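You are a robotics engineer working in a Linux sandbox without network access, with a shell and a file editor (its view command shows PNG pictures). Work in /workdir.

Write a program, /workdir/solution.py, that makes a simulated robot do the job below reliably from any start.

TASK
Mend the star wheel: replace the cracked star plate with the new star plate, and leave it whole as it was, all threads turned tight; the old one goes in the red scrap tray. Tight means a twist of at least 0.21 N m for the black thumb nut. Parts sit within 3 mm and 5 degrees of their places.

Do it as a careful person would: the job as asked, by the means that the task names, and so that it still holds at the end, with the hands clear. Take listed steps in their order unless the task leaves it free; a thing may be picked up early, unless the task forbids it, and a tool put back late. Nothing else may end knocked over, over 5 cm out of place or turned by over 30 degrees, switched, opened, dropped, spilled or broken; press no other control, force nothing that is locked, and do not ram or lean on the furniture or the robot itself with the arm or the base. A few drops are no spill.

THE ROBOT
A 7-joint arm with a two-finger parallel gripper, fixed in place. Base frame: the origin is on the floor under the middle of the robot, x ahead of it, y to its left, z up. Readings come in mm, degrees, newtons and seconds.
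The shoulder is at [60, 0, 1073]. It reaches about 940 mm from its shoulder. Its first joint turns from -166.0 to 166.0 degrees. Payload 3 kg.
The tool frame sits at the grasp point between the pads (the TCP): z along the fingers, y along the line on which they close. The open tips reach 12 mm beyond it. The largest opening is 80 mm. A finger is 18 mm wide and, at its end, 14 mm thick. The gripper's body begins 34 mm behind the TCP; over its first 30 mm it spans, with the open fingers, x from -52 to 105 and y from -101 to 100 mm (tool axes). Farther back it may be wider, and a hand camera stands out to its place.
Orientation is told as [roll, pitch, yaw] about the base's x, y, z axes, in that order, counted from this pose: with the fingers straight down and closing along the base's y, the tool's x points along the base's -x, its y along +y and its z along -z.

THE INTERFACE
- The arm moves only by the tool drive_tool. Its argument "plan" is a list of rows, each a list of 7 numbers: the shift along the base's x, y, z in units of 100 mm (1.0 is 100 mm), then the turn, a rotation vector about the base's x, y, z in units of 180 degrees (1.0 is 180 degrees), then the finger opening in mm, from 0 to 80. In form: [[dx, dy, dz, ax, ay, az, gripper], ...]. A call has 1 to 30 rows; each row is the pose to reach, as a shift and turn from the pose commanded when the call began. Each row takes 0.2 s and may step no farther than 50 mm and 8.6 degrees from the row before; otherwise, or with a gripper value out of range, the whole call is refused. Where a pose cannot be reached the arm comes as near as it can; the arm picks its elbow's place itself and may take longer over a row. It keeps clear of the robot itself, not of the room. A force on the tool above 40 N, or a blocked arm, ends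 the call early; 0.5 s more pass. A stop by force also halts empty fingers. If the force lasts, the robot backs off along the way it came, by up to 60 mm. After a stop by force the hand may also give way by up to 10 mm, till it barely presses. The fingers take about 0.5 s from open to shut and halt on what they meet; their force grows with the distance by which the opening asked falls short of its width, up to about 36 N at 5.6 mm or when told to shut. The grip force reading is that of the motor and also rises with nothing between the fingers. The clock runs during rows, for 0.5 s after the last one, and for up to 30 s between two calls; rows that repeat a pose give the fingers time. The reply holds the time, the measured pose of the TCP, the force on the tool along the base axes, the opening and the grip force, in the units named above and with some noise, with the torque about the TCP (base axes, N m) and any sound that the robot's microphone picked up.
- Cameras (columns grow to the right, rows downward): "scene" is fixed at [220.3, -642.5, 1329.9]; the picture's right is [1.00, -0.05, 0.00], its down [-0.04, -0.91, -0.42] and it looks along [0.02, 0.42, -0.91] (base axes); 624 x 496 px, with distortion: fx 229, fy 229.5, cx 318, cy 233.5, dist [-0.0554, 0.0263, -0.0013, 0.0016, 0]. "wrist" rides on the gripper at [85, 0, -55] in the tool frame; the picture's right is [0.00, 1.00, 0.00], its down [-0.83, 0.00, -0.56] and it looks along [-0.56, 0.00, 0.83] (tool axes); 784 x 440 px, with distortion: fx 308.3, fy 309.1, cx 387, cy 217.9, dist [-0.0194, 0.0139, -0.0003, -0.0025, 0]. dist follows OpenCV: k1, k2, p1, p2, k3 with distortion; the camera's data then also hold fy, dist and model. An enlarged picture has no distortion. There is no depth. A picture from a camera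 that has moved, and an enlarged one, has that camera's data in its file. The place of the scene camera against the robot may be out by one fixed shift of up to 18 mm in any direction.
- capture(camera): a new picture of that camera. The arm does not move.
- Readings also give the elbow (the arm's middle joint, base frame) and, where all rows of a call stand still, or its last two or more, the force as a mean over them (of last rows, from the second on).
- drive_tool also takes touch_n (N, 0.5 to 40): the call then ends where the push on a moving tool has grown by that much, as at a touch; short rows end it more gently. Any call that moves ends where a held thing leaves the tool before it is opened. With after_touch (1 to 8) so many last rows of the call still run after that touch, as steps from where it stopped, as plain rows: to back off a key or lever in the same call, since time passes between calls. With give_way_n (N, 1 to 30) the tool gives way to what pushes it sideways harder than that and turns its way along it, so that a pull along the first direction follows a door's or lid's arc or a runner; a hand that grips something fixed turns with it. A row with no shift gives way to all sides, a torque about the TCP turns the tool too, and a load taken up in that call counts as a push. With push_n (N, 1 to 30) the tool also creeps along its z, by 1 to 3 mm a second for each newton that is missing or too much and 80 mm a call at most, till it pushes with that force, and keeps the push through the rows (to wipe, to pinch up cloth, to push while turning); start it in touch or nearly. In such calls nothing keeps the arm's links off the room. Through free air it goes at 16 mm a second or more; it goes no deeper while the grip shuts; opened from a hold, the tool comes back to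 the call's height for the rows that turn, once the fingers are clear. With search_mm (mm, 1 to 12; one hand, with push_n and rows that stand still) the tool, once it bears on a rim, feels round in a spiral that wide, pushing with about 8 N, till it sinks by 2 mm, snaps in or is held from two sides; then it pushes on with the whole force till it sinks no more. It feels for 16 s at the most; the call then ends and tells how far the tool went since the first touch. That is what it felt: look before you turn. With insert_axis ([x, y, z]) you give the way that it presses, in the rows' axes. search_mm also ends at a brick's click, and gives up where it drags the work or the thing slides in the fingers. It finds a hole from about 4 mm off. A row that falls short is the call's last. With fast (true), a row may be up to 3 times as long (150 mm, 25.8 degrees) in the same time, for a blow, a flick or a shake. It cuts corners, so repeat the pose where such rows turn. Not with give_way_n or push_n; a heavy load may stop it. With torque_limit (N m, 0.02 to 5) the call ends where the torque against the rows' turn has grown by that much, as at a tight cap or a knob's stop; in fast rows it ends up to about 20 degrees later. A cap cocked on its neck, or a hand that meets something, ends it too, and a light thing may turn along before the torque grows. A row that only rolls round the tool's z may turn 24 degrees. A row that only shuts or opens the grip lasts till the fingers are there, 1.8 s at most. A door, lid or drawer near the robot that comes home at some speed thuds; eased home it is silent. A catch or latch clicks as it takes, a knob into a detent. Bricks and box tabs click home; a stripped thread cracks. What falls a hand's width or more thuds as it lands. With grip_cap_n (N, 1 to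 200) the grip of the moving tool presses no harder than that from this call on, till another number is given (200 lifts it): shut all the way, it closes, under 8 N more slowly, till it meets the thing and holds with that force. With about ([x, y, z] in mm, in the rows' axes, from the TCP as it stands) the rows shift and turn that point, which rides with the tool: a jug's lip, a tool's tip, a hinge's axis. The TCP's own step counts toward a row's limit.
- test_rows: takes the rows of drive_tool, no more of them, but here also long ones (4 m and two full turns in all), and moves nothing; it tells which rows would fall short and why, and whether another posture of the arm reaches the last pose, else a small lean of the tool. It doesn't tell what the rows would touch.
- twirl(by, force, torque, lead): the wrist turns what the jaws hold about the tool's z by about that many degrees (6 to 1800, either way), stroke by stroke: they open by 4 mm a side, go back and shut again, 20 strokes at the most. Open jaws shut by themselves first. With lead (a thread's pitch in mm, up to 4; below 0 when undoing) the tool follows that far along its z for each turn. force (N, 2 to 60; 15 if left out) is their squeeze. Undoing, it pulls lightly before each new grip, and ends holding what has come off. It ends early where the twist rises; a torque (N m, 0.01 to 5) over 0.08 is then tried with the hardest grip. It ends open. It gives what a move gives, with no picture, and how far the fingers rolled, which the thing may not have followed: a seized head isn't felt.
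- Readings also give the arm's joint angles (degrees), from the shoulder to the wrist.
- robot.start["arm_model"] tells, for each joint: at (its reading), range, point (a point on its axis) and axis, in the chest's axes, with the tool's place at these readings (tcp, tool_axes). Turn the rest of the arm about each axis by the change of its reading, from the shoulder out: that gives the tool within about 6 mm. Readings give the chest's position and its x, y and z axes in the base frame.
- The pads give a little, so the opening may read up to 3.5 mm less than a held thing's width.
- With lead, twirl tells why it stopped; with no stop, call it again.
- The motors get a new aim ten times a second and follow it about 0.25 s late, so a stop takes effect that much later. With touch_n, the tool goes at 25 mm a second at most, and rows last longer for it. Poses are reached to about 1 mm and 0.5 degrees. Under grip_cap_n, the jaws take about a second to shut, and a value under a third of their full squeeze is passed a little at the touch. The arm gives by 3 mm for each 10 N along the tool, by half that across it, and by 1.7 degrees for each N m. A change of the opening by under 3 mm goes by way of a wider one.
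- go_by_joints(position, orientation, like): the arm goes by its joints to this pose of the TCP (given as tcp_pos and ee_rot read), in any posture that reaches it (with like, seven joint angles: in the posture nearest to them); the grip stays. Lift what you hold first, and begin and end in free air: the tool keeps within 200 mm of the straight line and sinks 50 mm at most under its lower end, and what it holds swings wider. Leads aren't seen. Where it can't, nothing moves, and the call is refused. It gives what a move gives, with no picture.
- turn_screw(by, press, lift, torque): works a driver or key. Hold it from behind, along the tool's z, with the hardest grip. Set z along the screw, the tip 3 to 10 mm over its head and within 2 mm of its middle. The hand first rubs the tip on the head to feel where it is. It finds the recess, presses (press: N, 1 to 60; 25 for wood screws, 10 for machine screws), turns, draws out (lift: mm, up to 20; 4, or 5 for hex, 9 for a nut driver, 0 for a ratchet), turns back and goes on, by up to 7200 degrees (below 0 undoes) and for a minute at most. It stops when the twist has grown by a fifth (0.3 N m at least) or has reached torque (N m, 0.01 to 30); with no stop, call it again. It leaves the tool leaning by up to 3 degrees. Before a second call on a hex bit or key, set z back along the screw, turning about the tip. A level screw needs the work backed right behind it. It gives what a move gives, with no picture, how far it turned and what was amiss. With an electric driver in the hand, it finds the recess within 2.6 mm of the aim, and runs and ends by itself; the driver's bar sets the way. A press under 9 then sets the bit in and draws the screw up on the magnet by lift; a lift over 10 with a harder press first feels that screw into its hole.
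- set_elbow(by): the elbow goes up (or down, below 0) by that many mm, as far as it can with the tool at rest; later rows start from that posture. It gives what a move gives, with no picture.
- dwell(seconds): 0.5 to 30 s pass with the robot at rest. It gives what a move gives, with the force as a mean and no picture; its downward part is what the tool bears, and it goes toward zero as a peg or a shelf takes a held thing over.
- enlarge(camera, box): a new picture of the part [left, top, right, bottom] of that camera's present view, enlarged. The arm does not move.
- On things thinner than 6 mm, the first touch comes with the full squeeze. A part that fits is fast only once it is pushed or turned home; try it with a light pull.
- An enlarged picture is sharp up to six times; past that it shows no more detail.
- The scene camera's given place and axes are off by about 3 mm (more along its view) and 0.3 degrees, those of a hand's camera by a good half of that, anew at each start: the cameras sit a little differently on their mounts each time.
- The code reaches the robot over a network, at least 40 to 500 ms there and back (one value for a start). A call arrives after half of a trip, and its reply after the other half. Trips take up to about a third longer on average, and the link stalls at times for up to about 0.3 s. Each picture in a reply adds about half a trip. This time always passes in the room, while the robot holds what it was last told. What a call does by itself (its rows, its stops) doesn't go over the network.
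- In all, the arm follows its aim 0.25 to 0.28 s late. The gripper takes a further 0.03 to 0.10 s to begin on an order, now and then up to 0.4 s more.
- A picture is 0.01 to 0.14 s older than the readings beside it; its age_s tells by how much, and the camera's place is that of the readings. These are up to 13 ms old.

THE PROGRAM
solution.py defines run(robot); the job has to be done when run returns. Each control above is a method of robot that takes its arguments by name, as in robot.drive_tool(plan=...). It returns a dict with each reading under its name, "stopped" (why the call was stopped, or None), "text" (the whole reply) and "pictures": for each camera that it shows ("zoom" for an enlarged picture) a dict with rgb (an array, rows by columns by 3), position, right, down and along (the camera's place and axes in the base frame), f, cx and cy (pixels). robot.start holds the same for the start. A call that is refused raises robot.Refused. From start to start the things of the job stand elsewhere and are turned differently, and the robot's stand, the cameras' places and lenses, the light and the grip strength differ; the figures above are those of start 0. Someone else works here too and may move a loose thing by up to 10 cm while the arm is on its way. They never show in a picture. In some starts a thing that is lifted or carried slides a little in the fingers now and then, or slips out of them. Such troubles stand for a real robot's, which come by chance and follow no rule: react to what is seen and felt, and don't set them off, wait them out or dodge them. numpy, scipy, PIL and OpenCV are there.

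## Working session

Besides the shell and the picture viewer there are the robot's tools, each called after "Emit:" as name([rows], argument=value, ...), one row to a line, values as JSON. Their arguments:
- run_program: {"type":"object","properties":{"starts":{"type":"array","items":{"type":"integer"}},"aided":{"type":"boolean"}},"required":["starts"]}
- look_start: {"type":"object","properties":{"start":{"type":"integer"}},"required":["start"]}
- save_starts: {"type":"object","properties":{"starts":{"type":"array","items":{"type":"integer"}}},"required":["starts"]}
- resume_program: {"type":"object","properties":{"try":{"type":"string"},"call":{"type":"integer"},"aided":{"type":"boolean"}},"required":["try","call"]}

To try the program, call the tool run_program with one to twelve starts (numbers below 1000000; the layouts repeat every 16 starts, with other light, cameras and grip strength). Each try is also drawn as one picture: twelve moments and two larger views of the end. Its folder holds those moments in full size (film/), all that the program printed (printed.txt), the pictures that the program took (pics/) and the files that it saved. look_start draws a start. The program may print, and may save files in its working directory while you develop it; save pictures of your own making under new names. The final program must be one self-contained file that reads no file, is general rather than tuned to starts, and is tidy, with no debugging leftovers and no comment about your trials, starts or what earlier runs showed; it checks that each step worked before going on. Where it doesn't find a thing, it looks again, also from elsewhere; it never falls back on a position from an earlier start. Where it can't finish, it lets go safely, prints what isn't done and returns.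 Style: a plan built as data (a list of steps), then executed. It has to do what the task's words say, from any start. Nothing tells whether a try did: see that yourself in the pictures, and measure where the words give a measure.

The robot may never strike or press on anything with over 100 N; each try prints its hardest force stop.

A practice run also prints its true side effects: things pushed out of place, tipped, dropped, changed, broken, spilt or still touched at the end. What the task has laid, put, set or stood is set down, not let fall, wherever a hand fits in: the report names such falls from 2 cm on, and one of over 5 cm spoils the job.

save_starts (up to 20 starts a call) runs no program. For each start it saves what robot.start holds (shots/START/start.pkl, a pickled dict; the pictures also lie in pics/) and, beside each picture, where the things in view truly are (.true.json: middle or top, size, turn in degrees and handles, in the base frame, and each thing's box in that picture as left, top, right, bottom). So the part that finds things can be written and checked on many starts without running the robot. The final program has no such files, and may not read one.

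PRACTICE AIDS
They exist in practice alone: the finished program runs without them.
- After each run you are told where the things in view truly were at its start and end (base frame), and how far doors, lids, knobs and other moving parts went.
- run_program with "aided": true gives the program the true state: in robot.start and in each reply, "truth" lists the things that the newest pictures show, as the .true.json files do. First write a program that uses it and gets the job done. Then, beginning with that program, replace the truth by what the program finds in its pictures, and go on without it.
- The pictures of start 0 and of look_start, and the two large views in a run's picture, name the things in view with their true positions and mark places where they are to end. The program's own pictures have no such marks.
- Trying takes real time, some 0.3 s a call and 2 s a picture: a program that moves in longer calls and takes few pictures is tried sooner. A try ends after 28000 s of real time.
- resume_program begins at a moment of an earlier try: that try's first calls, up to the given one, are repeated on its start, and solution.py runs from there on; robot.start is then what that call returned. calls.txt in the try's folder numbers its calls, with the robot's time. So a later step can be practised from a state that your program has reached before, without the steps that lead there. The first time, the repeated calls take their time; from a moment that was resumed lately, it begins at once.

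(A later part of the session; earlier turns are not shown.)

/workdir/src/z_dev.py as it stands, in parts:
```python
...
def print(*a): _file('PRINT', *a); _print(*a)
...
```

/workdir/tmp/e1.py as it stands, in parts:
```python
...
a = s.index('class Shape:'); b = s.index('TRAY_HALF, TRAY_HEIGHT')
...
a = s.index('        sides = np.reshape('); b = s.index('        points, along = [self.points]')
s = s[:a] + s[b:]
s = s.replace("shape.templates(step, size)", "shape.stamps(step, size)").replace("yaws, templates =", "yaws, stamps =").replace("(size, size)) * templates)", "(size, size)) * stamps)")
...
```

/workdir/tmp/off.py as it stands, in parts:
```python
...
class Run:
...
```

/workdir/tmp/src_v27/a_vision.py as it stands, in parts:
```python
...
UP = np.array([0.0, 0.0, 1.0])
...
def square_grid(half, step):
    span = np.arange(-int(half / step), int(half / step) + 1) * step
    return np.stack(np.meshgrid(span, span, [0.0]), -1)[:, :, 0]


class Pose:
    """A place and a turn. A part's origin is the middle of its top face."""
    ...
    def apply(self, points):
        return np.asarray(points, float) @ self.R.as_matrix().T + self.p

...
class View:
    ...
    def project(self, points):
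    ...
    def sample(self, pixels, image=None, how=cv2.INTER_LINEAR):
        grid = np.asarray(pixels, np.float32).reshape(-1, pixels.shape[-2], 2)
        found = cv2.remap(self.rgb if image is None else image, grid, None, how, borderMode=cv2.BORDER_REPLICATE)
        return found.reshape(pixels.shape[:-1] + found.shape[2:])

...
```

Emit:
run_program(starts=[3200,3204,3205,3207,3208,3211,3213,3215,3218,3222,3225,3230], aided=true)

```text
start 3200: the program ran to its end; ended at 1819 s after 625 calls; force stops 0; side effects: none; picture: runs/030_start3200/film.png
truly, at the start (base frame, mm): new star plate middle [693.0, -382.0, 763.0], turned -123.0 degrees; spacer middle [501.0, -526.0, 806.0], turned -135.0 degrees; white star plate middle [491.0, -562.0, 831.0], turned -135.0 degrees; black thumb nut middle [518.0, -588.0, 844.0], turned -135.0 degrees; black thumb nut middle [501.0, -526.0, 844.0], turned -135.0 degrees; black thumb nut middle [456.0, -572.0, 844.0], turned -135.0 degrees; cracked star plate middle [491.0, -562.0, 781.0], turned -135.0 degrees; red scrap tray top [297.0, -750.0, 744.0], turned -135.0 degrees
truly, at the end (base frame, mm): new star plate middle [492.0, -562.0, 781.0], turned -135.0 degrees; spacer middle [518.0, -589.0, 806.0], turned -135.0 degrees; white star plate middle [492.0, -562.0, 831.0], turned -135.0 degrees; black thumb nut middle [518.0, -588.0, 844.0], turned 62.0 degrees; black thumb nut middle [501.0, -526.0, 844.0], turned 68.0 degrees; black thumb nut middle [456.0, -572.0, 844.0], turned 66.0 degrees; cracked star plate middle [297.0, -751.0, 749.0], turned -135.0 degrees; red scrap tray top [297.0, -750.0, 744.0], turned -135.0 degrees; scrap tray middle [297.0, -750.0, 754.0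], turned -135.0 degrees; leaflet middle [776.0, -707.0, 873.0], turned -146.0 degrees
nut 1 is tight: 0.39 N m
nut 2 is tight: 0.41 N m
nut 3 is tight: 0.36 N m
The wheel is mended.

start 3204: the program ran to its end; ended at 2570 s after 668 calls; force stops 0; side effects: none; picture: runs/030_start3204/film.png
truly, at the start (base frame, mm): new star plate middle [382.0, 764.0, 763.0], turned -33.0 degrees; spacer middle [572.0, 527.0, 806.0], turned -45.0 degrees; white star plate middle [562.0, 562.0, 831.0], turned -45.0 degrees; black thumb nut middle [588.0, 588.0, 844.0], turned -45.0 degrees; black thumb nut middle [526.0, 572.0, 844.0], turned -45.0 degrees; black thumb nut middle [572.0, 527.0, 844.0], turned -45.0 degrees; cracked star plate middle [562.0, 562.0, 781.0], turned -45.0 degrees; red scrap tray top [749.0, 368.0, 744.0], turned -45.0 degrees
truly, at the end (base frame, mm): new star plate middle [563.0, 562.0, 781.0], turned -45.0 degrees; spacer middle [588.0, 588.0, 806.0], turned -45.0 degrees; spacer middle [572.0, 526.0, 806.0], turned -45.0 degrees; white star plate middle [561.0, 562.0, 831.0], turned -45.0 degrees; black thumb nut middle [588.0, 588.0, 844.0], turned 139.0 degrees; black thumb nut middle [526.0, 572.0, 844.0], turned 155.0 degrees; black thumb nut middle [572.0, 527.0, 844.0], turned -9.0 degrees; cracked star plate middle [751.0, 367.0, 749.0], turned -45.0 degrees; red scrap tray top [749.0, 368.0, 744.0], turned -45.0 degrees; scrap tray middle [749.0, 368.0, 754.0], turned -45.0 degrees
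mount nut 3: it does not run down
nut 1 is tight: 0.40 N m
nut 2 is tight: 0.33 N m
nut 3 is tight: 0.36 N m
The wheel is mended.

start 3205: the program ran to its end; ended at 2103 s after 680 calls; force stops 0; side effects: none; picture: runs/030_start3205/film.png
truly, at the start (base frame, mm): new star plate middle [382.0, 764.0, 763.0], turned -33.0 degrees; spacer middle [572.0, 526.0, 806.0], turned -45.0 degrees; white star plate middle [562.0, 562.0, 831.0], turned -45.0 degrees; black thumb nut middle [588.0, 588.0, 844.0], turned -45.0 degrees; black thumb nut middle [526.0, 572.0, 844.0], turned -45.0 degrees; black thumb nut middle [572.0, 526.0, 844.0], turned -45.0 degrees; cracked star plate middle [562.0, 562.0, 781.0], turned -45.0 degrees; red scrap tray top [750.0, 368.0, 744.0], turned -45.0 degrees
truly, at the end (base frame, mm): new star plate middle [562.0, 562.0, 781.0], turned -45.0 degrees; spacer middle [588.0, 589.0, 806.0], turned -44.0 degrees; white star plate middle [562.0, 562.0, 831.0], turned -46.0 degrees; black thumb nut middle [588.0, 588.0, 844.0], turned 146.0 degrees; black thumb nut middle [526.0, 572.0, 844.0], turned 151.0 degrees; black thumb nut middle [572.0, 526.0, 844.0], turned 138.0 degrees; cracked star plate middle [752.0, 370.0, 749.0], turned -45.0 degrees; red scrap tray top [750.0, 368.0, 744.0], turned -45.0 degrees; scrap tray middle [750.0, 368.0, 754.0], turned -45.0 degrees
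lay aside nut 2: it slipped out of the fingers
nut 1 is tight: 0.34 N m
nut 2 is tight: 0.33 N m
nut 3 is tight: 0.43 N m
The wheel is mended.

start 3207: the program ran to its end; ended at 1618 s after 611 calls; force stops 0; side effects: none; picture: runs/030_start3207/film.png
truly, at the start (base frame, mm): new star plate middle [693.0, -382.0, 763.0], turned -123.0 degrees; spacer middle [456.0, -572.0, 806.0], turned -135.0 degrees; white star plate middle [491.0, -562.0, 831.0], turned -135.0 degrees; black thumb nut middle [518.0, -588.0, 844.0], turned -135.0 degrees; black thumb nut middle [501.0, -526.0, 844.0], turned -135.0 degrees; black thumb nut middle [456.0, -572.0, 844.0], turned -135.0 degrees; cracked star plate middle [491.0, -562.0, 781.0], turned -135.0 degrees; red scrap tray top [297.0, -750.0, 744.0], turned -135.0 degrees
truly, at the end (base frame, mm): new star plate middle [491.0, -562.0, 781.0], turned -135.0 degrees; spacer middle [517.0, -588.0, 806.0], turned -135.0 degrees; white star plate middle [491.0, -562.0, 831.0], turned -134.0 degrees; black thumb nut middle [518.0, -588.0, 844.0], turned 65.0 degrees; black thumb nut middle [501.0, -526.0, 844.0], turned 67.0 degrees; black thumb nut middle [456.0, -572.0, 844.0], turned 63.0 degrees; cracked star plate middle [297.0, -752.0, 749.0], turned -134.0 degrees; red scrap tray top [297.0, -750.0, 744.0], turned -135.0 degrees; scrap tray middle [297.0, -750.0, 754.0], turned -135.0 degrees
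nut 1 is tight: 0.38 N m
nut 2 is tight: 0.33 N m
nut 3 is tight: 0.44 N m
The wheel is mended.

start 3208: the program ran to its end; ended at 1781 s after 621 calls; force stops 0; side effects: none; picture: runs/030_start3208/film.png
truly, at the start (base frame, mm): new star plate middle [240.0, 622.0, 763.0], turned -33.0 degrees; white star plate middle [421.0, 421.0, 831.0], turned -45.0 degrees; black thumb nut middle [447.0, 447.0, 844.0], turned -45.0 degrees; black thumb nut middle [385.0, 430.0, 844.0], turned -45.0 degrees; black thumb nut middle [430.0, 385.0, 844.0], turned -45.0 degrees; cracked star plate middle [421.0, 421.0, 781.0], turned -45.0 degrees; red scrap tray top [608.0, 226.0, 744.0], turned -45.0 degrees
truly, at the end (base frame, mm): new star plate middle [420.0, 420.0, 781.0], turned -45.0 degrees; spacer middle [447.0, 447.0, 806.0], turned -45.0 degrees; white star plate middle [421.0, 421.0, 831.0], turned -44.0 degrees; black thumb nut middle [447.0, 447.0, 844.0], turned 155.0 degrees; black thumb nut middle [385.0, 430.0, 844.0], turned 152.0 degrees; black thumb nut middle [430.0, 385.0, 844.0], turned 150.0 degrees; cracked star plate middle [610.0, 226.0, 749.0], turned -45.0 degrees; red scrap tray top [608.0, 226.0, 744.0], turned -45.0 degrees; scrap tray middle [608.0, 226.0, 754.0], turned -45.0 degrees
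nut 1 is tight: 0.42 N m
nut 2 is tight: 0.36 N m
nut 3 is tight: 0.44 N m
The wheel is mended.

start 3211: the program ran to its end; ended at 1383 s after 570 calls; force stops 0; side effects: none; picture: runs/030_start3211/film.png
truly, at the start (base frame, mm): new star plate middle [382.0, 764.0, 763.0], turned -33.0 degrees; spacer middle [526.0, 572.0, 806.0], turned -45.0 degrees; white star plate middle [562.0, 562.0, 831.0], turned -45.0 degrees; black thumb nut middle [588.0, 588.0, 844.0], turned -45.0 degrees; black thumb nut middle [526.0, 572.0, 844.0], turned -45.0 degrees; black thumb nut middle [572.0, 526.0, 844.0], turned -45.0 degrees; cracked star plate middle [562.0, 562.0, 781.0], turned -45.0 degrees; red scrap tray top [750.0, 368.0, 744.0], turned -45.0 degrees
truly, at the end (base frame, mm): new star plate middle [562.0, 562.0, 781.0], turned -45.0 degrees; spacer middle [526.0, 571.0, 806.0], turned -45.0 degrees; white star plate middle [562.0, 562.0, 831.0], turned -44.0 degrees; black thumb nut middle [482.0, 517.0, 748.0], turned -49.0 degrees; black thumb nut middle [535.0, 415.0, 748.0], turned -17.0 degrees; black thumb nut middle [476.0, 383.0, 748.0], turned -49.0 degrees; cracked star plate middle [751.0, 367.0, 749.0], turned -45.0 degrees; red scrap tray top [750.0, 368.0, 744.0], turned -45.0 degrees
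mount nut 1: it is no longer there
mount nut 1: the hand can't get at it
mount nut 1: the hand can't get at it
mount nut 1: the hand can't get at it
mount nut 1: the hand can't get at it
mount nut 1: the hand can't get at it
Not done: mount nut 1; mount nut 2; mount nut 3; tighten nut 1; tighten nut 2; tighten nut 3; stand clear

start 3213: the program ran to its end; ended at 1952 s after 793 calls; force stops 0; side effects: none; picture: runs/030_start3213/film.png
truly, at the start (base frame, mm): new star plate middle [240.0, 622.0, 763.0], turned -33.0 degrees; white star plate middle [421.0, 421.0, 831.0], turned -45.0 degrees; black thumb nut middle [447.0, 447.0, 844.0], turned -45.0 degrees; black thumb nut middle [385.0, 430.0, 844.0], turned -45.0 degrees; black thumb nut middle [430.0, 385.0, 844.0], turned -45.0 degrees; cracked star plate middle [421.0, 421.0, 781.0], turned -45.0 degrees; red scrap tray top [608.0, 226.0, 744.0], turned -45.0 degrees; scrap tray middle [608.0, 226.0, 754.0], turned -45.0 degrees
truly, at the end (base frame, mm): new star plate middle [421.0, 420.0, 781.0], turned -45.0 degrees; spacer middle [447.0, 447.0, 806.0], turned 22.0 degrees; white star plate middle [420.0, 420.0, 831.0], turned -45.0 degrees; black thumb nut middle [447.0, 447.0, 844.0], turned 144.0 degrees; black thumb nut middle [385.0, 430.0, 844.0], turned 152.0 degrees; black thumb nut middle [430.0, 385.0, 844.0], turned 149.0 degrees; cracked star plate middle [610.0, 228.0, 749.0], turned -45.0 degrees; red scrap tray top [608.0, 226.0, 744.0], turned -45.0 degrees; scrap tray middle [608.0, 226.0, 754.0], turned -45.0 degrees
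mount spacer 1: it slipped out of the fingers
mount nut 1: it is no longer there
nut 1 is tight: 0.36 N m
nut 2 is tight: 0.36 N m
nut 3 is tight: 0.36 N m
The wheel is mended.

start 3215: the program ran to its end; ended at 1496 s after 596 calls; force stops 0; side effects: none; picture: runs/030_start3215/film.png
truly, at the start (base frame, mm): new star plate middle [240.0, 622.0, 763.0], turned -33.0 degrees; white star plate middle [421.0, 421.0, 831.0], turned -45.0 degrees; black thumb nut middle [447.0, 447.0, 844.0], turned -45.0 degrees; black thumb nut middle [385.0, 430.0, 844.0], turned -45.0 degrees; black thumb nut middle [430.0, 385.0, 844.0], turned -45.0 degrees; cracked star plate middle [421.0, 421.0, 781.0], turned -45.0 degrees; red scrap tray top [608.0, 226.0, 744.0], turned -45.0 degrees; scrap tray middle [608.0, 226.0, 754.0], turned -45.0 degrees
truly, at the end (base frame, mm): new star plate middle [421.0, 421.0, 781.0], turned -45.0 degrees; spacer middle [384.0, 430.0, 806.0], turned -45.0 degrees; white star plate middle [421.0, 420.0, 831.0], turned -44.0 degrees; black thumb nut middle [447.0, 447.0, 844.0], turned 158.0 degrees; black thumb nut middle [365.0, 343.0, 748.0], turned -16.0 degrees; black thumb nut middle [333.0, 241.0, 748.0], turned -64.0 degrees; cracked star plate middle [609.0, 225.0, 749.0], turned -45.0 degrees; red scrap tray top [608.0, 226.0, 744.0], turned -45.0 degrees
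mount nut 2: it is no longer there
mount nut 2: the hand can't get at it
mount nut 2: the hand can't get at it
mount nut 2: the hand can't get at it
mount nut 2: the hand can't get at it
mount nut 2: the hand can't get at it
Not done: mount nut 2; mount nut 3; tighten nut 1; tighten nut 2; tighten nut 3; stand clear

start 3218: the program ran to its end; ended at 1843 s after 622 calls; force stops 0; side effects: none; picture: runs/030_start3218/film.png
truly, at the start (base frame, mm): new star plate middle [382.0, 764.0, 763.0], turned -33.0 degrees; spacer middle [588.0, 588.0, 806.0], turned -45.0 degrees; spacer middle [526.0, 572.0, 806.0], turned -45.0 degrees; spacer middle [572.0, 527.0, 806.0], turned -45.0 degrees; white star plate middle [562.0, 562.0, 831.0], turned -45.0 degrees; black thumb nut middle [588.0, 588.0, 844.0], turned -45.0 degrees; black thumb nut middle [526.0, 572.0, 844.0], turned -45.0 degrees; black thumb nut middle [572.0, 527.0, 844.0], turned -45.0 degrees; cracked star plate middle [562.0, 562.0, 781.0], turned -45.0 degrees; red scrap tray top [749.0, 368.0, 744.0], turned -45.0 degrees
truly, at the end (base frame, mm): new star plate middle [562.0, 562.0, 781.0], turned -45.0 degrees; spacer middle [587.0, 588.0, 806.0], turned -45.0 degrees; white star plate middle [562.0, 562.0, 831.0], turned -44.0 degrees; black thumb nut middle [588.0, 588.0, 844.0], turned 144.0 degrees; black thumb nut middle [526.0, 572.0, 844.0], turned 157.0 degrees; black thumb nut middle [572.0, 527.0, 844.0], turned 153.0 degrees; cracked star plate middle [751.0, 367.0, 749.0], turned -45.0 degrees; red scrap tray top [749.0, 368.0, 744.0], turned -45.0 degrees; scrap tray middle [749.0, 368.0, 754.0], turned -45.0 degrees
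nut 1 is tight: 0.38 N m
nut 2 is tight: 0.34 N m
nut 3 is tight: 0.41 N m
The wheel is mended.

start 3222: the program ran to its end; ended at 1833 s after 612 calls; force stops 0; side effects: none; picture: runs/030_start3222/film.png
truly, at the start (base frame, mm): new star plate middle [382.0, 764.0, 763.0], turned -33.0 degrees; spacer middle [526.0, 572.0, 806.0], turned -45.0 degrees; white star plate middle [562.0, 562.0, 831.0], turned -45.0 degrees; black thumb nut middle [588.0, 588.0, 844.0], turned -45.0 degrees; black thumb nut middle [526.0, 572.0, 844.0], turned -45.0 degrees; black thumb nut middle [572.0, 526.0, 844.0], turned -45.0 degrees; cracked star plate middle [562.0, 562.0, 781.0], turned -45.0 degrees; red scrap tray top [750.0, 368.0, 744.0], turned -45.0 degrees
truly, at the end (base frame, mm): new star plate middle [562.0, 562.0, 781.0], turned -45.0 degrees; spacer middle [588.0, 588.0, 806.0], turned -43.0 degrees; white star plate middle [562.0, 562.0, 831.0], turned -46.0 degrees; black thumb nut middle [588.0, 588.0, 844.0], turned 151.0 degrees; black thumb nut middle [526.0, 572.0, 844.0], turned 154.0 degrees; black thumb nut middle [572.0, 526.0, 844.0], turned 157.0 degrees; cracked star plate middle [751.0, 367.0, 749.0], turned -45.0 degrees; red scrap tray top [750.0, 368.0, 744.0], turned -45.0 degrees; scrap tray middle [750.0, 368.0, 754.0], turned -45.0 degrees; leaflet middle [681.0, 834.0, 873.0], turned -48.0 degrees
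nut 1 is tight: 0.46 N m
nut 2 is tight: 0.42 N m
nut 3 is tight: 0.36 N m
The wheel is mended.

start 3225: the program ran to its end; ended at 1645 s after 623 calls; force stops 0; side effects: none; picture: runs/030_start3225/film.png
truly, at the start (base frame, mm): new star plate middle [523.0, 481.0, 763.0], turned -33.0 degrees; white star plate middle [704.0, 279.0, 831.0], turned -45.0 degrees; black thumb nut middle [730.0, 305.0, 844.0], turned -45.0 degrees; black thumb nut middle [668.0, 289.0, 844.0], turned -45.0 degrees; black thumb nut middle [713.0, 244.0, 844.0], turned -45.0 degrees; cracked star plate middle [704.0, 279.0, 781.0], turned -45.0 degrees; red scrap tray top [891.0, 85.0, 744.0], turned -45.0 degrees
truly, at the end (base frame, mm): new star plate middle [704.0, 279.0, 781.0], turned -45.0 degrees; spacer middle [730.0, 305.0, 806.0], turned -44.0 degrees; white star plate middle [703.0, 279.0, 831.0], turned -46.0 degrees; black thumb nut middle [730.0, 305.0, 844.0], turned 157.0 degrees; black thumb nut middle [668.0, 289.0, 844.0], turned 152.0 degrees; black thumb nut middle [713.0, 244.0, 844.0], turned 153.0 degrees; cracked star plate middle [892.0, 87.0, 749.0], turned -75.0 degrees; red scrap tray top [891.0, 85.0, 744.0], turned -45.0 degrees; scrap tray middle [891.0, 85.0, 754.0], turned -45.0 degrees
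nut 1 is tight: 0.33 N m
nut 2 is tight: 0.38 N m
nut 3 is tight: 0.33 N m
The wheel is mended.

start 3230: the program ran to its end; ended at 1886 s after 621 calls; force stops 0; side effects: none; picture: runs/030_start3230/film.png
truly, at the start (base frame, mm): new star plate middle [810.0, 320.0, 763.0], turned -78.0 degrees; spacer middle [777.0, 18.0, 806.0], turned -90.0 degrees; white star plate middle [795.0, 50.0, 831.0], turned -90.0 degrees; black thumb nut middle [832.0, 50.0, 844.0], turned -90.0 degrees; black thumb nut middle [777.0, 82.0, 844.0], turned -90.0 degrees; black thumb nut middle [777.0, 18.0, 844.0], turned -90.0 degrees; cracked star plate middle [795.0, 50.0, 781.0], turned -90.0 degrees; red scrap tray top [790.0, -220.0, 744.0], turned -90.0 degrees
truly, at the end (base frame, mm): new star plate middle [796.0, 50.0, 781.0], turned -90.0 degrees; spacer middle [831.0, 50.0, 806.0], turned -90.0 degrees; white star plate middle [794.0, 50.0, 831.0], turned -90.0 degrees; black thumb nut middle [832.0, 50.0, 844.0], turned 102.0 degrees; black thumb nut middle [777.0, 82.0, 844.0], turned 106.0 degrees; black thumb nut middle [777.0, 18.0, 844.0], turned 103.0 degrees; cracked star plate middle [792.0, -220.0, 749.0], turned -90.0 degrees; red scrap tray top [790.0, -220.0, 744.0], turned -90.0 degrees; scrap tray middle [790.0, -220.0, 754.0], turned -90.0 degrees; leaflet middle [1074.0, 220.0, 873.0], turned -89.0 degrees
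nut 1 is tight: 0.33 N m
nut 2 is tight: 0.39 N m
nut 3 is tight: 0.33 N m
The wheel is mended.
```

```bash
cd /workdir; for s in 3211 3215; do echo "--- $s"; awk '/== mount nut/{p=1} p' runs/030_start$s/log.txt | grep -v twirl | cut -c1-230 | tail -42; done
```

```text
--- 3211
== mount nut 1
  [479 1202s] confirm nut 1 OK 0.98 [-149.2   -8.4  -80. ] r[0.  0.  0.1] off [0.  0.3 0. ] | true nut[-149, -8, -80] nut[-123, -85, -80] nut[-188, -65, -80]
  [483 1208s] confirm nut 1 NO 0.00 [-150.    -8.7  -80. ] r[0. 0. 0.] off [-0.3 -0.8  0. ] | true nut[-89, 25, -80] nut[-123, -85, -80] nut[-188, -65, -80]
PRINT mount nut 1: it is no longer there
  [486 1214s] unwind [32.1, 22.4, 16.7, 115.4, -9.2, 43.5, 9.2] not needed
  [489 1217s] confirm nut 1 NO 0.00 [-148.7   -9.1  -80. ] r[0. 0. 0.] off [ 0.9 -0.1  0. ] | true nut[-89, 25, -80] nut[-123, -85, -80] nut[-188, -65, -80]
  [498 1228s] examine nut 1 close [-149.   -8.  -88.] top share 0.47 [] | true [([-88.5, 25.0, -87.9], 0), ([-123.3, -84.6, -87.9], 0), ([-187.6, -65.4, -87.9], 0)]
  [507 1243s] examine nut 1 far [-149.   -8.  -96.] top share 0.99 [([-88.9, 25.2, -87.5], 0, -45), ([-79.2, -1.7, -86.1], 47, 177), ([-126.5, -231.7, -61.0], 47, 175)] | true [([-88.5, 25.0, -87.9], 0), ([-123.3, -84.6, -87.9], 0
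  [516 1274s] examine nut 1 close [-89.  25. -87.] top share 0.94 [([-88.9, 24.9, -87.5], 0, -45)] | true [([-88.5, 25.0, -87.9], 0), ([-123.3, -84.6, -87.9], 0), ([-187.6, -65.4, -87.9], 0)]
  [522 1291s] spot [-146.  240.  -96.]
  [522 1291s] seize [-92.8  25.9 -78. ] r[ -3.9 -29.8 -14.7] tilt 30 span 27 clear -5.8
PRINT mount nut 1: the hand can't get at it
  [526 1299s] unwind [44.8, 10.6, 35.4, 110.2, -7.0, 61.3, 38.1] [76.3, -6.8, 2.1, 118.2, 0.2, 68.5, -0.1]
  [529 1305s] confirm nut 1 OK 0.99 [-88.9  25.2 -79.5] r[  0.    0.  -45.1] off [-0.2  0.2  0. ] | true nut[-89, 25, -80] nut[-123, -85, -80] nut[-188, -65, -80]
  [535 1317s] spot [-146.  240.  -96.]
  [535 1317s] seize [-92.8  26.2 -78. ] r[ -3.9 -29.8 -14.7] tilt 30 span 27 clear -5.8
PRINT mount nut 1: the hand can't get at it
  [537 1322s] unwind [73.6, 8.5, 4.6, 110.7, -0.6, 60.9, 33.4] not needed
  [540 1326s] confirm nut 1 OK 0.92 [-88.9  25.  -79.5] r[  0.    0.  -45.1] off [ 0.1 -0.1  0. ] | true nut[-89, 25, -80] nut[-123, -85, -80] nut[-188, -65, -80]
  [546 1338s] spot [-146.  240.  -96.]
  [546 1338s] seize [-92.8  26.1 -78. ] r[ -3.9 -29.8 -14.7] tilt 30 span 27 clear -5.8
PRINT mount nut 1: the hand can't get at it
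  [548 1342s] unwind [66.8, 8.7, 11.7, 110.7, -2.1, 61.1, 34.5] not needed
  [551 1346s] confirm nut 1 OK 0.96 [-88.8  25.  -79.5] r[  0.    0.  -45.1] off [0.1 0.1 0. ] | true nut[-89, 25, -80] nut[-123, -85, -80] nut[-188, -65, -80]
  [557 1358s] spot [-146.  240.  -96.]
  [557 1358s] seize [-92.7  26.1 -78. ] r[ -3.9 -29.8 -14.7] tilt 30 span 27 clear -5.9
PRINT mount nut 1: the hand can't get at it
  [559 1362s] unwind [60.9, 8.5, 18.0, 110.7, -3.2, 60.9, 35.2] not needed
  [562 1367s] confirm nut 1 OK 0.93 [-88.6  24.9 -79.5] r[  0.    0.  -45.1] off [0.2 0.1 0. ] | true nut[-89, 25, -80] nut[-123, -85, -80] nut[-188, -65, -80]
  [568 1378s] spot [-146.  240.  -96.]
  [568 1378s] seize [-92.5  25.9 -78. ] r[ -3.9 -29.8 -14.7] tilt 30 span 27 clear -6.1
PRINT mount nut 1: the hand can't get at it
  [568 1378s] done; cpu 27.8 new[0, 0, -50] spacer[-19, 32, -10] white[0, 0, 0] nut[-89, 25, -80] nut[-123, -85, -80] nut[-188, -65, -80] cracked[-5, -271, -82]
== put_down
  [570 1383s] done; cpu 0.0 new[0, 0, -50] spacer[-19, 32, -10] white[0, 0, 0] nut[-89, 25, -80] nut[-123, -85, -80] nut[-188, -65, -80] cracked[-5, -271, -82]
PRINT Not done: mount nut 1; mount nut 2; mount nut 3; tighten nut 1; tighten nut 2; tighten nut 3; stand clear
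--- 3215
  [485 1158s] regard [-0.   0.   1.7] r[0. 0. 0.] share 0.68/0.68 was [-0.1  0.   1.7] r[0. 0. 0.] w 27.3
  [489 1163s] regard [-0.1  0.   1.7] r[0. 0. 0.] share 0.69/0.69 was [-0.   0.   1.7] r[0. 0. 0.] w 27.3
  [491 1166s] drive_tool at [37.  -0.  21.4] r[0.4 0.1 0.1] F [-0.3, 0.5, -0.4] T [0.04, 0.02, -0.01] w 27.3  stopped in row 8: TOUCH 
  [491 1166s] down: dz 0.1 part at [36.9 -0.  23.1] r[0.4 0.1 0.1]
  [500 1321s] confirm nut 1 OK 0.68 [36.7 -0.  16. ] r[0. 0. 0.] off [-0.2 -0.2  0. ] | true nut[37, 0, 17] nut[-124, -85, -79] nut[-189, -65, -79]
  [500 1321s] done; cpu 0.8 new[1, 0, -49] white[0, -1, 1] nut[37, 0, 17] nut[-124, -85, -79] nut[-189, -65, -79] cracked[-5, -271, -81] leaflet[279, 231, 170] tray[-5, -270, -67]
== mount nut 2
  [503 1325s] confirm nut 2 OK 0.97 [-124.   -84.9  -80. ] r[ 0.   0.  29.8] off [ 0.  -0.3  0. ] | true nut[37, 0, 17] nut[-124, -85, -79] nut[-189, -65, -79]
  [507 1331s] confirm nut 2 NO 0.00 [-125.6  -84.   -80. ] r[0. 0. 0.] off [-1.8 -0.5  0. ] | true nut[37, 0, 17] nut[-94, -16, -79] nut[-189, -65, -79]
PRINT mount nut 2: it is no longer there
  [510 1336s] unwind [43.3, -2.9, -3.7, 150.8, -0.3, 31.8, -35.0] not needed
  [513 1339s] confirm nut 2 NO 0.00 [-125.4  -87.9  -80. ] r[0. 0. 0.] off [ 1.1 -3.1  0. ] | true nut[37, 0, 17] nut[-94, -16, -79] nut[-189, -65, -79]
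  [522 1348s] examine nut 2 close [-124.  -85.  -88.] top share 0.32 [] | true [([37.3, 0.1, 8.7], 0), ([-94.2, -15.6, -87.3], 0), ([-188.9, -65.2, -87.3], 0)]
  [531 1360s] examine nut 2 far [-124.  -85.  -96.] top share 0.97 [([-94.5, -15.6, -87.6], 0, -45), ([-73.0, 31.1, -47.0], 47, 53)] | true [([37.3, 0.1, 8.7], 0), ([-94.2, -15.6, -87.3], 0), ([-188.9, -65.2, -87.3], 0)]
  [540 1391s] examine nut 2 close [-95. -16. -88.] top share 0.95 [([-95.1, -15.2, -87.0], 0, -45)] | true [([37.3, 0.1, 8.7], 0), ([-94.2, -15.6, -87.3], 0), ([-188.9, -65.2, -87.3], 0)]
  [546 1407s] spot [-118.  433.  -96.]
  [546 1407s] seize [-98.9 -14.1 -77.5] r[ -3.9 -29.8 -14.6] tilt 30 span 27 clear -4.9
PRINT mount nut 2: the hand can't get at it
  [550 1414s] unwind [61.6, -20.2, 29.4, 140.4, 11.8, 58.1, 38.3] [90.6, -6.8, 1.8, 118.3, 0.1, 68.7, -0.1]
  [553 1419s] confirm nut 2 OK 0.93 [-94.7 -15.8 -79. ] r[  0.    0.  -44.9] off [ 0.7 -0.2  0. ] | true nut[37, 0, 17] nut[-94, -16, -79] nut[-189, -65, -79]
  [559 1430s] spot [-118.  433.  -96.]
  [559 1430s] seize [-98.6 -14.8 -77.5] r[ -3.9 -29.8 -14.6] tilt 30 span 27 clear -5.1
PRINT mount nut 2: the hand can't get at it
  [561 1434s] unwind [77.8, -18.5, 13.9, 141.2, 5.3, 56.9, 43.1] not needed
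  [564 1438s] confirm nut 2 OK 0.98 [-94.8 -15.5 -79. ] r[  0.    0.  -44.9] off [-0.3  0.2  0. ] | true nut[37, 0, 17] nut[-94, -16, -79] nut[-189, -65, -79]
  [570 1449s] spot [-118.  438.  -96.]
  [570 1449s] seize [-98.6 -14.5 -77.5] r[ -3.9 -29.8 -14.6] tilt 30 span 27 clear -4.9
PRINT mount nut 2: the hand can't get at it
  [572 1454s] unwind [72.1, -18.4, 19.8, 140.6, 7.2, 57.1, 42.0] not needed
  [575 1458s] confirm nut 2 OK 0.94 [-94.8 -16.  -79. ] r[  0.    0.  -44.9] off [ 0.4 -0.4  0. ] | true nut[37, 0, 17] nut[-94, -16, -79] nut[-189, -65, -79]
  [581 1469s] spot [-115.  436.  -96.]
  [581 1469s] seize [-98.6 -15.  -77.5] r[ -3.9 -29.8 -14.6] tilt 30 span 27 clear -5.0
PRINT mount nut 2: the hand can't get at it
  [585 1476s] unwind [65.5, -19.7, 25.8, 140.6, 10.4, 57.7, 39.5] [89.9, -6.7, 2.6, 118.1, 0.3, 68.8, -0.4]
  [588 1481s] confirm nut 2 OK 0.96 [-94.8 -15.4 -79. ] r[  0.    0.  -44.9] off [-0.4  0.4  0. ] | true nut[37, 0, 17] nut[-94, -16, -79] nut[-189, -65, -79]
  [594 1492s] spot [-112.  444.  -96.]
  [594 1492s] seize [-98.7 -14.4 -77.5] r[ -3.9 -29.8 -14.6] tilt 30 span 27 clear -4.9
PRINT mount nut 2: the hand can't get at it
  [594 1492s] done; cpu 30.2 new[1, 0, -49] spacer[-19, 33, -9] white[0, -1, 1] nut[37, 0, 17] nut[-94, -16, -79] nut[-189, -65, -79] cracked[-5, -271, -81]
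== put_down
  [596 1496s] done; cpu 0.0 new[1, 0, -49] spacer[-19, 33, -9] white[0, -1, 1] nut[37, 0, 17] nut[-94, -16, -79] nut[-189, -65, -79] cracked[-5, -271, -81]
PRINT Not done: mount nut 2; mount nut 3; tighten nut 1; tighten nut 2; tighten nut 3; stand clear
```

```bash
cd /workdir; awk '/== mount nut 3/{p=1} /== tighten nut 1/{p=0} p' runs/030_start3204/log.txt | cut -c1-230; echo; awk '/== mount nut 1/{p=1} /== mount nut 2/{p=0} p' runs/030_start3213/log.txt | cut -c1-200 | head -14; ls runs/030_start3211/pics | grep png | tail -12 | tr '\n' ' '
```

```text
== mount nut 3
  [537 1754s] confirm nut 3 OK 0.98 [-212.1   19.4  -80. ] r[0. 0. 0.] off [ 0.1 -0.3  0. ] | true nut[37, 0, 17] nut[-19, 32, 17] nut[-212, 20, -79]
  [541 1760s] confirm nut 3 OK 0.82 [-212.2   19.6  -80. ] r[0. 0. 0.] off [-0.2 -0.   0. ] | true nut[37, 0, 17] nut[-19, 32, 17] nut[-212, 20, -79]
  [547 1771s] hold nut 3 w 27.1 [-0.  -0.   1.3] r[0. 0. 0.]
  [550 1775s] regard [-0.6  0.1  1.7] r[0. 0. 0.] share 0.76/0.76 was [-0.  -0.   1.3] r[0. 0. 0.] w 27.1
  [552 1778s] regard [-0.7  0.1  1.7] r[0. 0. 0.] share 0.75/0.75 was [-0.6  0.1  1.7] r[0. 0. 0.] w 27.1
  [557 1784s] regard [-0.6  0.1  1.7] r[0. 0. 0.] share 0.74/0.74 was [-0.7  0.1  1.7] r[0. 0. 0.] w 27.1
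  [563 1793s] drive_tool at [-18.3 -32.   21.3] r[ 0.   0.3 -0.2] F [-0.7, -0.1, -0.3] T [0.0, 0.01, 0.0] w 27.1  stopped in row 6: TOUCH 
  [563 1793s] down: dz -0.1 part at [-18.9 -32.   22.9] r[ 0.   0.3 -0.2]
  [564 1856s] twirl at [-18.5 -32.4  18.7] r[   0.4    0.4 -110.5] F [-0.1, -0.3, 0.0] T [-0.05, -0.02, 0.02] w 42.3 1010.0  
  [565 1918s] twirl at [-18.5 -31.8  16.1] r[   0.8   -0.1 -110.8] F [-0.5, 0.0, -0.3] T [0.02, -0.01, 0.03] w 42.3 900.0  
  [566 1978s] twirl at [-18.5 -31.6  15.8] r[   0.5    0.5 -111.3] F [0.0, 0.2, -0.2] T [0.01, 0.0, -0.03] w 42.2 720.0  
  [567 2056s] twirl at [-18.2 -32.   16.6] r[  0.3  -0.5 114.8] F [-0.2, -0.6, 0.4] T [0.02, -0.02, -0.01] w 43.0 733.0  
PRINT mount nut 3: it does not run down
  [574 2072s] unwind [24.3, 45.7, 30.0, 77.2, -23.1, 63.1, -102.7] [44.7, -7.0, 1.0, 118.5, 0.0, 68.2, 0.2]
  [577 2076s] confirm nut 3 OK 0.69 [-18.8 -32.   16. ] r[0. 0. 0.] off [-0.3 -0.2  0. ] | true nut[37, 0, 17] nut[-19, 32, 17] nut[-18, -32, 17]
  [581 2081s] confirm nut 3 OK 0.78 [-18.9 -32.1  16. ] r[0. 0. 0.] off [-0.3 -0.3  0. ] | true nut[37, 0, 17] nut[-19, 32, 17] nut[-18, -32, 17]
  [584 2153s] twirl at [-18.2 -31.8  18.4] r[  -0.7   -0.3 -149.8] F [0.0, -0.2, 0.9] T [0.02, -0.04, 0.0] w 41.6 -930.0  
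  [585 2228s] twirl at [-18.5 -31.9  21.8] r[  -0.1   -1.1 -148.7] F [-0.9, 0.4, 0.4] T [-0.01, -0.03, -0.02] w 41.6 -900.0  
  [586 2246s] twirl at [-18.3 -32.2  28. ] r[  -0.1   -1.  -148.8] F [0.8, -0.3, -0.9] T [0.04, 0.02, 0.02] w 26.9 -180.0 it has come off its thread and is still held 
  [586 2246s] hold nut 3 w 26.9 [0.  0.  1.5] r[0. 0. 0.]
  [589 2249s] regard [ 1.3  0.1 -0.8] r[0. 0. 0.] share 0.64/0.64 was [0.  0.  1.5] r[0. 0. 0.] w 26.5
  [592 2258s] regard [-0.7  0.1  1.1] r[0. 0. 0.] share 0.72/0.72 was [ 1.3  0.1 -0.8] r[0. 0. 0.] w 26.5
  [597 2265s] regard [-0.7  0.1  1.1] r[0. 0. 0.] share 0.68/0.69 was [-0.7  0.1  1.1] r[0. 0. 0.] w 26.5
  [600 2270s] drive_tool at [-17.6 -32.   22.3] r[-0.   0.3  0. ] F [-0.1, -0.2, 0.9] T [0.0, 0.0, 0.01] w 26.5  stopped in row 8: TOUCH 
  [600 2270s] down: dz 0.4 part at [-18.3 -32.   23.4] r[-0.   0.3  0. ]
  [601 2333s] twirl at [-18.5 -31.9  18.3] r[   0.6    0.6 -110.2] F [-0.2, 0.5, 0.1] T [0.03, 0.01, 0.0] w 41.8 1010.0  
  [602 2395s] twirl at [-18.5 -32.3  15.1] r[   1.6    0.2 -110.9] F [-0.5, 0.6, -0.2] T [-0.02, 0.02, 0.0] w 41.8 900.0  
  [603 2474s] twirl at [-18.1 -32.5  14.5] r[ -0.5  -0.8 142.1] F [0.6, -0.2, 0.1] T [0.0, 0.03, 0.02] w 41.5 627.0 the twist at the wrist rose to the torque asked for 
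  [610 2487s] confirm nut 3 OK 0.66 [-18.7 -31.7  16. ] r[0. 0. 0.] off [-0.3  0.1  0. ] | true nut[37, 0, 17] nut[-19, 32, 17] nut[-18, -32, 17]
  [610 2487s] done; cpu 1.5 new[0, -1, -49] spacer[37, 0, -9] spacer[-19, -33, -9] white[-1, 1, 1] nut[37, 0, 17] nut[-19, 32, 17] nut[-18, -32, 17] cracked[-4, -272, -81] tray[-5, -269, -67] leaflet[325, 222, 170]

== mount nut 1
  [568 1192s] confirm nut 1 OK 0.90 [-149.5   -8.4  -80. ] r[0.  0.  0.1] off [-0.   0.2  0. ] | true nut[-150, -8, -80] nut[-122, -83, -80] nut[-189, -65, -80]
  [572 1196s] confirm nut 1 NO 0.00 [-149.5   -8.4  -80. ] r[0. 0. 0.] off [0. 0. 0.] | true nut[-108, 48, -80] nut[-122, -83, -80] nut[-189, -65, -80]
PRINT mount nut 1: it is no longer there
  [575 1201s] unwind [55.8, -6.9, -6.3, 155.0, -1.6, 31.7, 5.7] not needed
  [578 1202s] confirm nut 1 NO 0.00 [-149.5   -8.4  -80. ] r[0. 0. 0.] off [0. 0. 0.] | true nut[-108, 48, -80] nut[-122, -83, -80] nut[-189, -65, -80]
  [587 1210s] examine nut 1 close [-149.   -8.  -88.] top share 0.60 [] | true [([-108.5, 48.1, -88.2], 0), ([-122.0, -82.7, -88.2], 0), ([-189.2, -64.9, -88.2], 0)]
  [596 1220s] examine nut 1 far [-149.   -8.  -96.] top share 0.89 [([-108.7, 48.0, -88.0], 0, -45)] | true [([-108.5, 48.1, -88.2], 0), ([-122.0, -82.7, -88.2], 0), ([-189.2, -64.9, -88.2], 0)]
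  [605 1250s] examine nut 1 close [-109.   48.  -88.] top share 0.90 [([-108.9, 48.0, -88.2], 0, -45)] | true [([-108.5, 48.1, -88.2], 0), ([-122.0, -82.7, -88.2], 0), ([-189.2, -64.9, -88.2], 0)]
  [611 1264s] spot [-109.  458.  -96.]
  [611 1264s] seize [-111.8   50.9  -79.7] r[ -5.9 -14.2 -44.8] tilt 15 span 27 clear 6.5
  [616 1276s] hold nut 1 w 26.8 [ 4.2  0.1 -1.5] r[ 0.1 15.   0.4]
  [624 1298s] drive_tool at [-105.4  457.   -80.1] r[ 17.9  -6.6 137.7] F [0.5, 0.8, 0.2] T [0.02, -0.02, 0.01] w 26.8  stopped in row 11: TOUCH 
  [624 1298s] down: dz -0.6 part at [-108.8  459.9  -80.5] r[ -0.2   0.2 139.1]
566_wrist.png 569_wrist.png 572_wrist.png 577_wrist.png 580_wrist.png 584_wrist.png 589_wrist.png 592_wrist.png 595_wrist.png 600_wrist.png 603_wrist.png 606_wrist.png 
```

```bash
cd /workdir; for f in runs/030*/log.txt; do echo $f; awk '/== tighten/{if (s) print s; s="   "} / twist -?[0-9]/{s=s" "$NF} END{print s}' $f; awk '/== mount nut/{p=1} p&&/twirl/' $f | sed -E 's/.* w [0-9.]+ (-?[0-9.]+) ?(.{0,9}).*/\1 \2/' | tr '\n' ';'; echo; done
```

```text
runs/030_start3200/log.txt
    0.08 0.39
    0.41
    0.18 0.24 0.36
1020.0  ;900.0  ;41.0 the twist;1030.0  ;900.0  ;27.0 the twist;1030.0  ;900.0  ;27.0 the twist;
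runs/030_start3204/log.txt
    0.25 0.21 0.14 0.04 0.11 0.24 0.27 0.4
    0.33
    0.24 0.07 0.07 0.12 0.26 0.29 0.36
1000.0  ;900.0  ;720.0  ;500.0 the twist;1010.0  ;890.0  ;278.0 the twist;1010.0  ;900.0  ;720.0  ;733.0  ;-930.0  ;-900.0  ;-180.0 it has co;1010.0  ;900.0  ;627.0 the twist;
runs/030_start3205/log.txt
    0.22 0.21 0.34
    0.33
    0.17 0.14 0.22 0.21 0.07 0.15 0.25 0.28 0.43
1000.0  ;900.0  ;653.0 the twist;1010.0  ;900.0  ;389.0 the twist;1010.0  ;900.0  ;651.0 the twist;
runs/030_start3207/log.txt
    0.38
    0.33
    0.44
1030.0  ;890.0  ;41.0 the twist;1030.0  ;900.0  ;40.0 the twist;1030.0  ;900.0  ;37.0 the twist;
runs/030_start3208/log.txt
    0.42
    0.22 0.28 0.32 0.36
    0.44
1030.0  ;900.0  ;37.0 the twist;1030.0  ;900.0  ;37.0 the twist;1040.0  ;900.0  ;184.0 the twist;
runs/030_start3211/log.txt


runs/030_start3213/log.txt
    0.08 0.11 0.19 0.36
    0.25 0.36
    0.23 0.36
1030.0  ;900.0  ;11.0 the twist;1030.0  ;900.0  ;31.0 the twist;1040.0  ;900.0  ;243.0 the twist;
runs/030_start3215/log.txt

1030.0  ;900.0  ;27.0 the twist;
runs/030_start3218/log.txt
    0.1 0.17 0.13 0.38
    0.34
    0.41
1000.0  ;900.0  ;595.0 the twist;1020.0  ;890.0  ;41.0 the twist;1010.0  ;900.0  ;47.0 the twist;
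runs/030_start3222/log.txt
    0.46
    0.23 0.42
    0.23 0.36
1000.0  ;900.0  ;341.0 the twist;1010.0  ;900.0  ;48.0 the twist;1010.0  ;900.0  ;47.0 the twist;
runs/030_start3225/log.txt
    0.33
    0.13 0.27 0.28 0.32 0.38
    0.13 0.21 0.3 0.33
1030.0  ;900.0  ;27.0 the twist;1040.0  ;900.0  ;21.0 the twist;1050.0  ;900.0  ;17.0 the twist;
runs/030_start3230/log.txt
    0.15 0.33
    0.39
    0.28 0.33
1010.0  ;890.0  ;529.0  ;578.0 the twist;1010.0  ;900.0  ;430.0 the twist;1020.0  ;900.0  ;526.0  ;243.0 the twist;
```

```bash
cd /workdir; python3 - <<'E'
import cv2,glob
ims=[]
for f in ['runs/030_start3211/film/00_0s.png', sorted(glob.glob('runs/030_start3211/film/*'))[-1], 'runs/030_start3211/pics/595_wrist.png']:
    im=cv2.imread(f); print(f, im.shape); ims.append(cv2.resize(im,None,fx=620/im.shape[0],fy=620/im.shape[0],interpolation=cv2.INTER_CUBIC))
import numpy as np
top=np.hstack(ims[:2]); b=ims[2]; W=max(top.shape[1],b.shape[1])
pad=lambda a: cv2.copyMakeBorder(a,0,0,0,W-a.shape[1],cv2.BORDER_CONSTANT)
cv2.imwrite('tmp/m.png',np.vstack([pad(top),pad(b)]))
E
grep -n "" runs/030_start3211/calls.txt | sed -n 480,488p; grep -n "" runs/030_start3215/calls.txt | sed -n 505,511p
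```

```text
runs/030_start3211/film/00_0s.png (400, 640, 3)
runs/030_start3211/film/11_1383s.png (400, 640, 3)
runs/030_start3211/pics/595_wrist.png (440, 784, 3)
480:480 1204.6 s drive_tool
481:481 1206.7 s drive_tool
482:482 1208.1 s dwell
483:483 1208.5 s capture
484:484 1210.3 s drive_tool
485:485 1212.4 s drive_tool
486:486 1214.3 s drive_tool
487:487 1215.4 s drive_tool
488:488 1216.8 s dwell
505:505 1329.5 s drive_tool
506:506 1330.7 s dwell
507:507 1331.0 s capture
508:508 1332.7 s drive_tool
509:509 1334.5 s drive_tool
510:510 1336.2 s drive_tool
511:511 1338.0 s drive_tool
```

View /workdir/tmp/m.png

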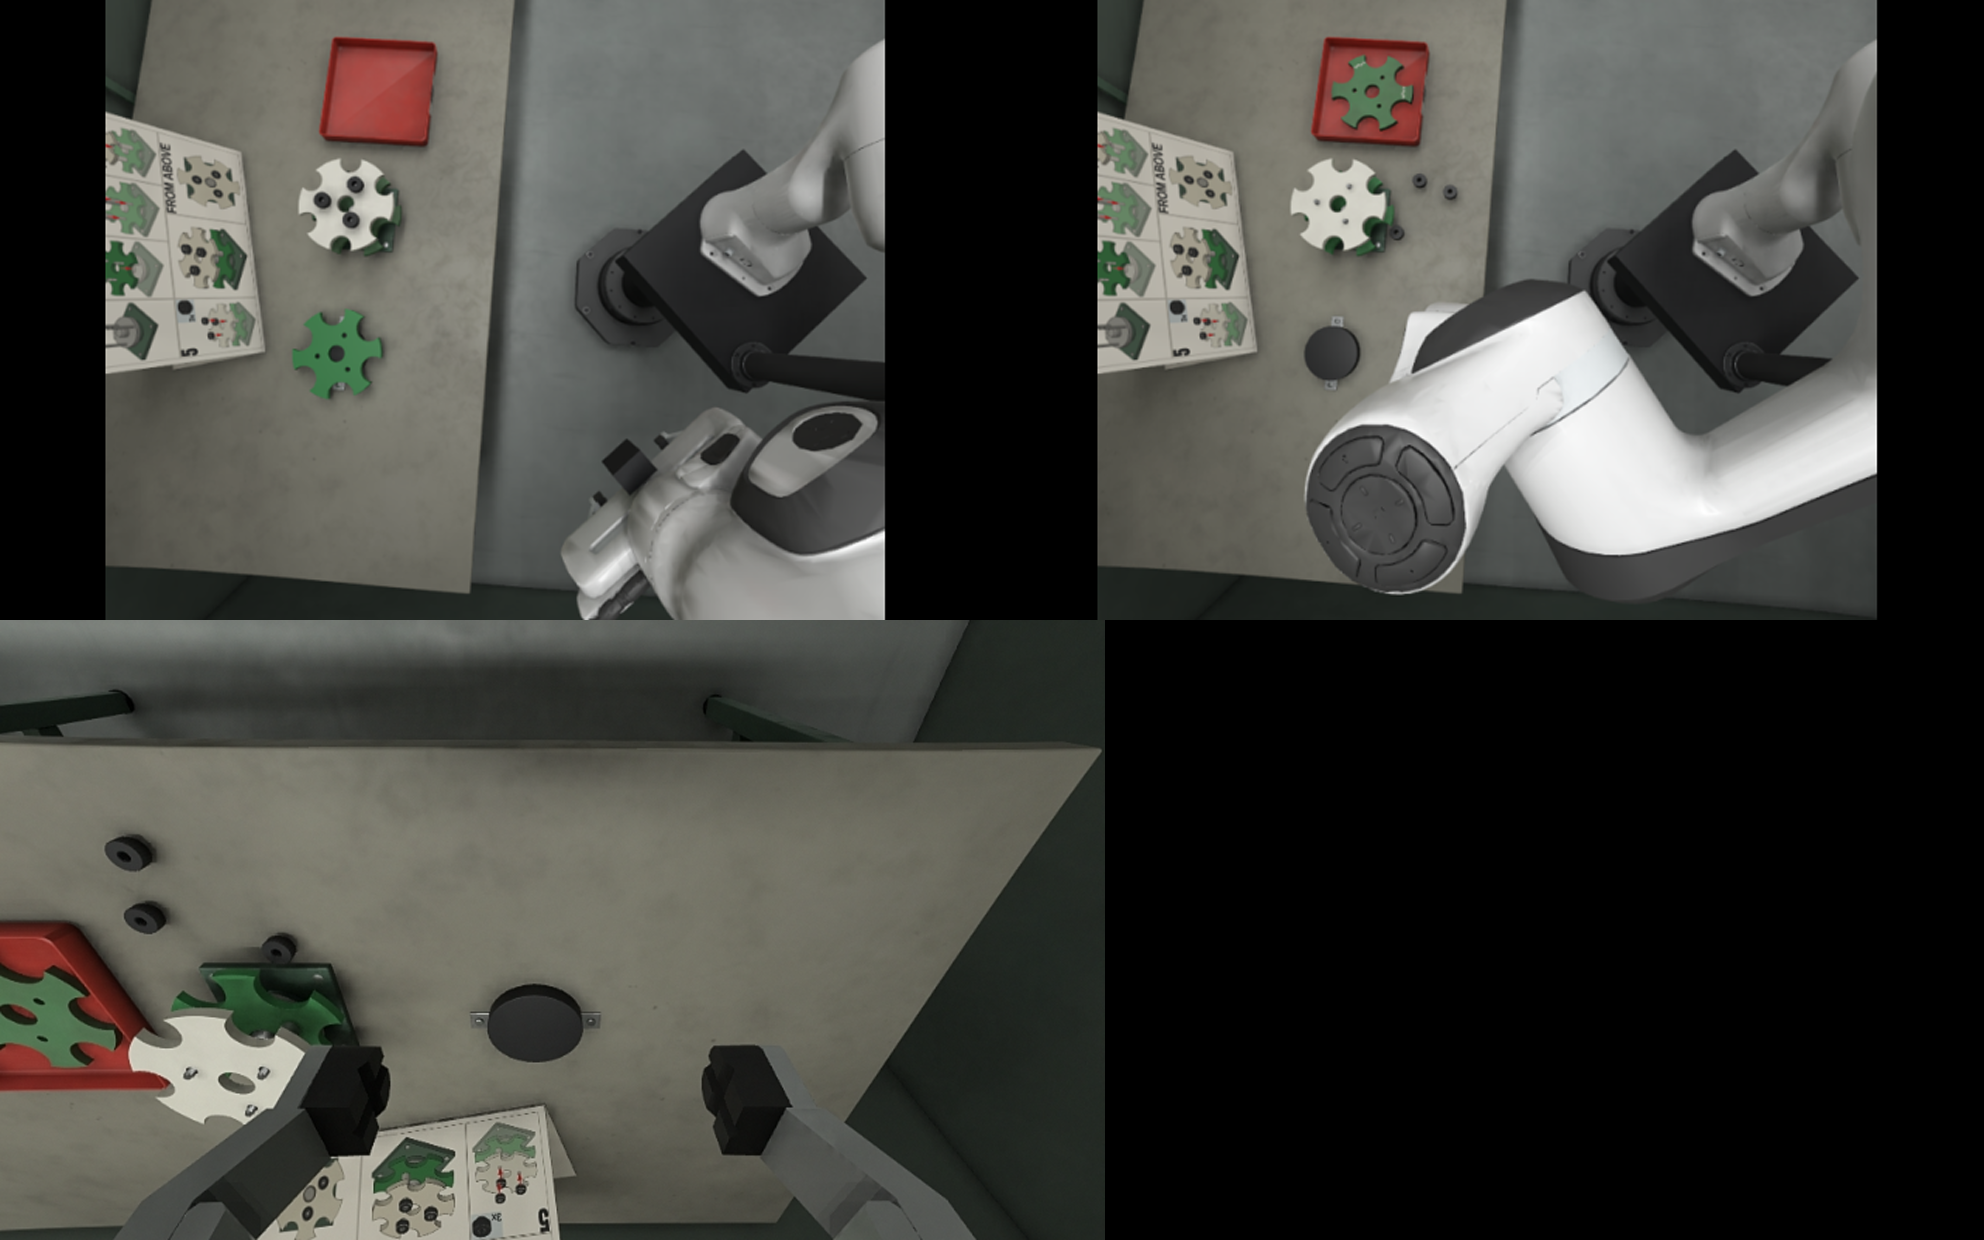

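```bash
cd /workdir; cat > tmp/q3.py <<'E'
exec(open('/workdir/tmp/off.py').read())
import re
run='030_start3211'
l=open(f'/workdir/runs/{run}/log.txt').read().split('\n')[1]
v=[np.array(x.split(),float) for x in re.findall(r'\[([-0-9. ]+)\]', l.split('wheel')[1])]
wheel=Pose(v[0],Rot.from_rotvec(v[1],degrees=True)); r=Run(run,None); r.mount=Pose(v[2],Rot.from_rotvec(v[3],degrees=True))
view=r.view(595,80)
out=[]
for z in (-96,-84):
    g=wheel.apply(square_grid(130,0.5)+z*UP); im=view.sample(view.project(g))[...,::-1].clip(0,255).astype(np.uint8).copy()
    im=cv2.convertScaleAbs(im,alpha=1.6)
    cv2.rectangle(im,(260-130,260-130),(260+130,260+130),(0,255,255),1); out.append(im)
a=cv2.imread('/workdir/runs/029_start1619/film/00_0s.png')[0:260,380:640]
out.append(cv2.resize(a,(521,521),interpolation=cv2.INTER_CUBIC))
cv2.imwrite('/workdir/tmp/m.png',np.hstack(out))
E
python3 tmp/q3.py
```

```text
(no output)
```

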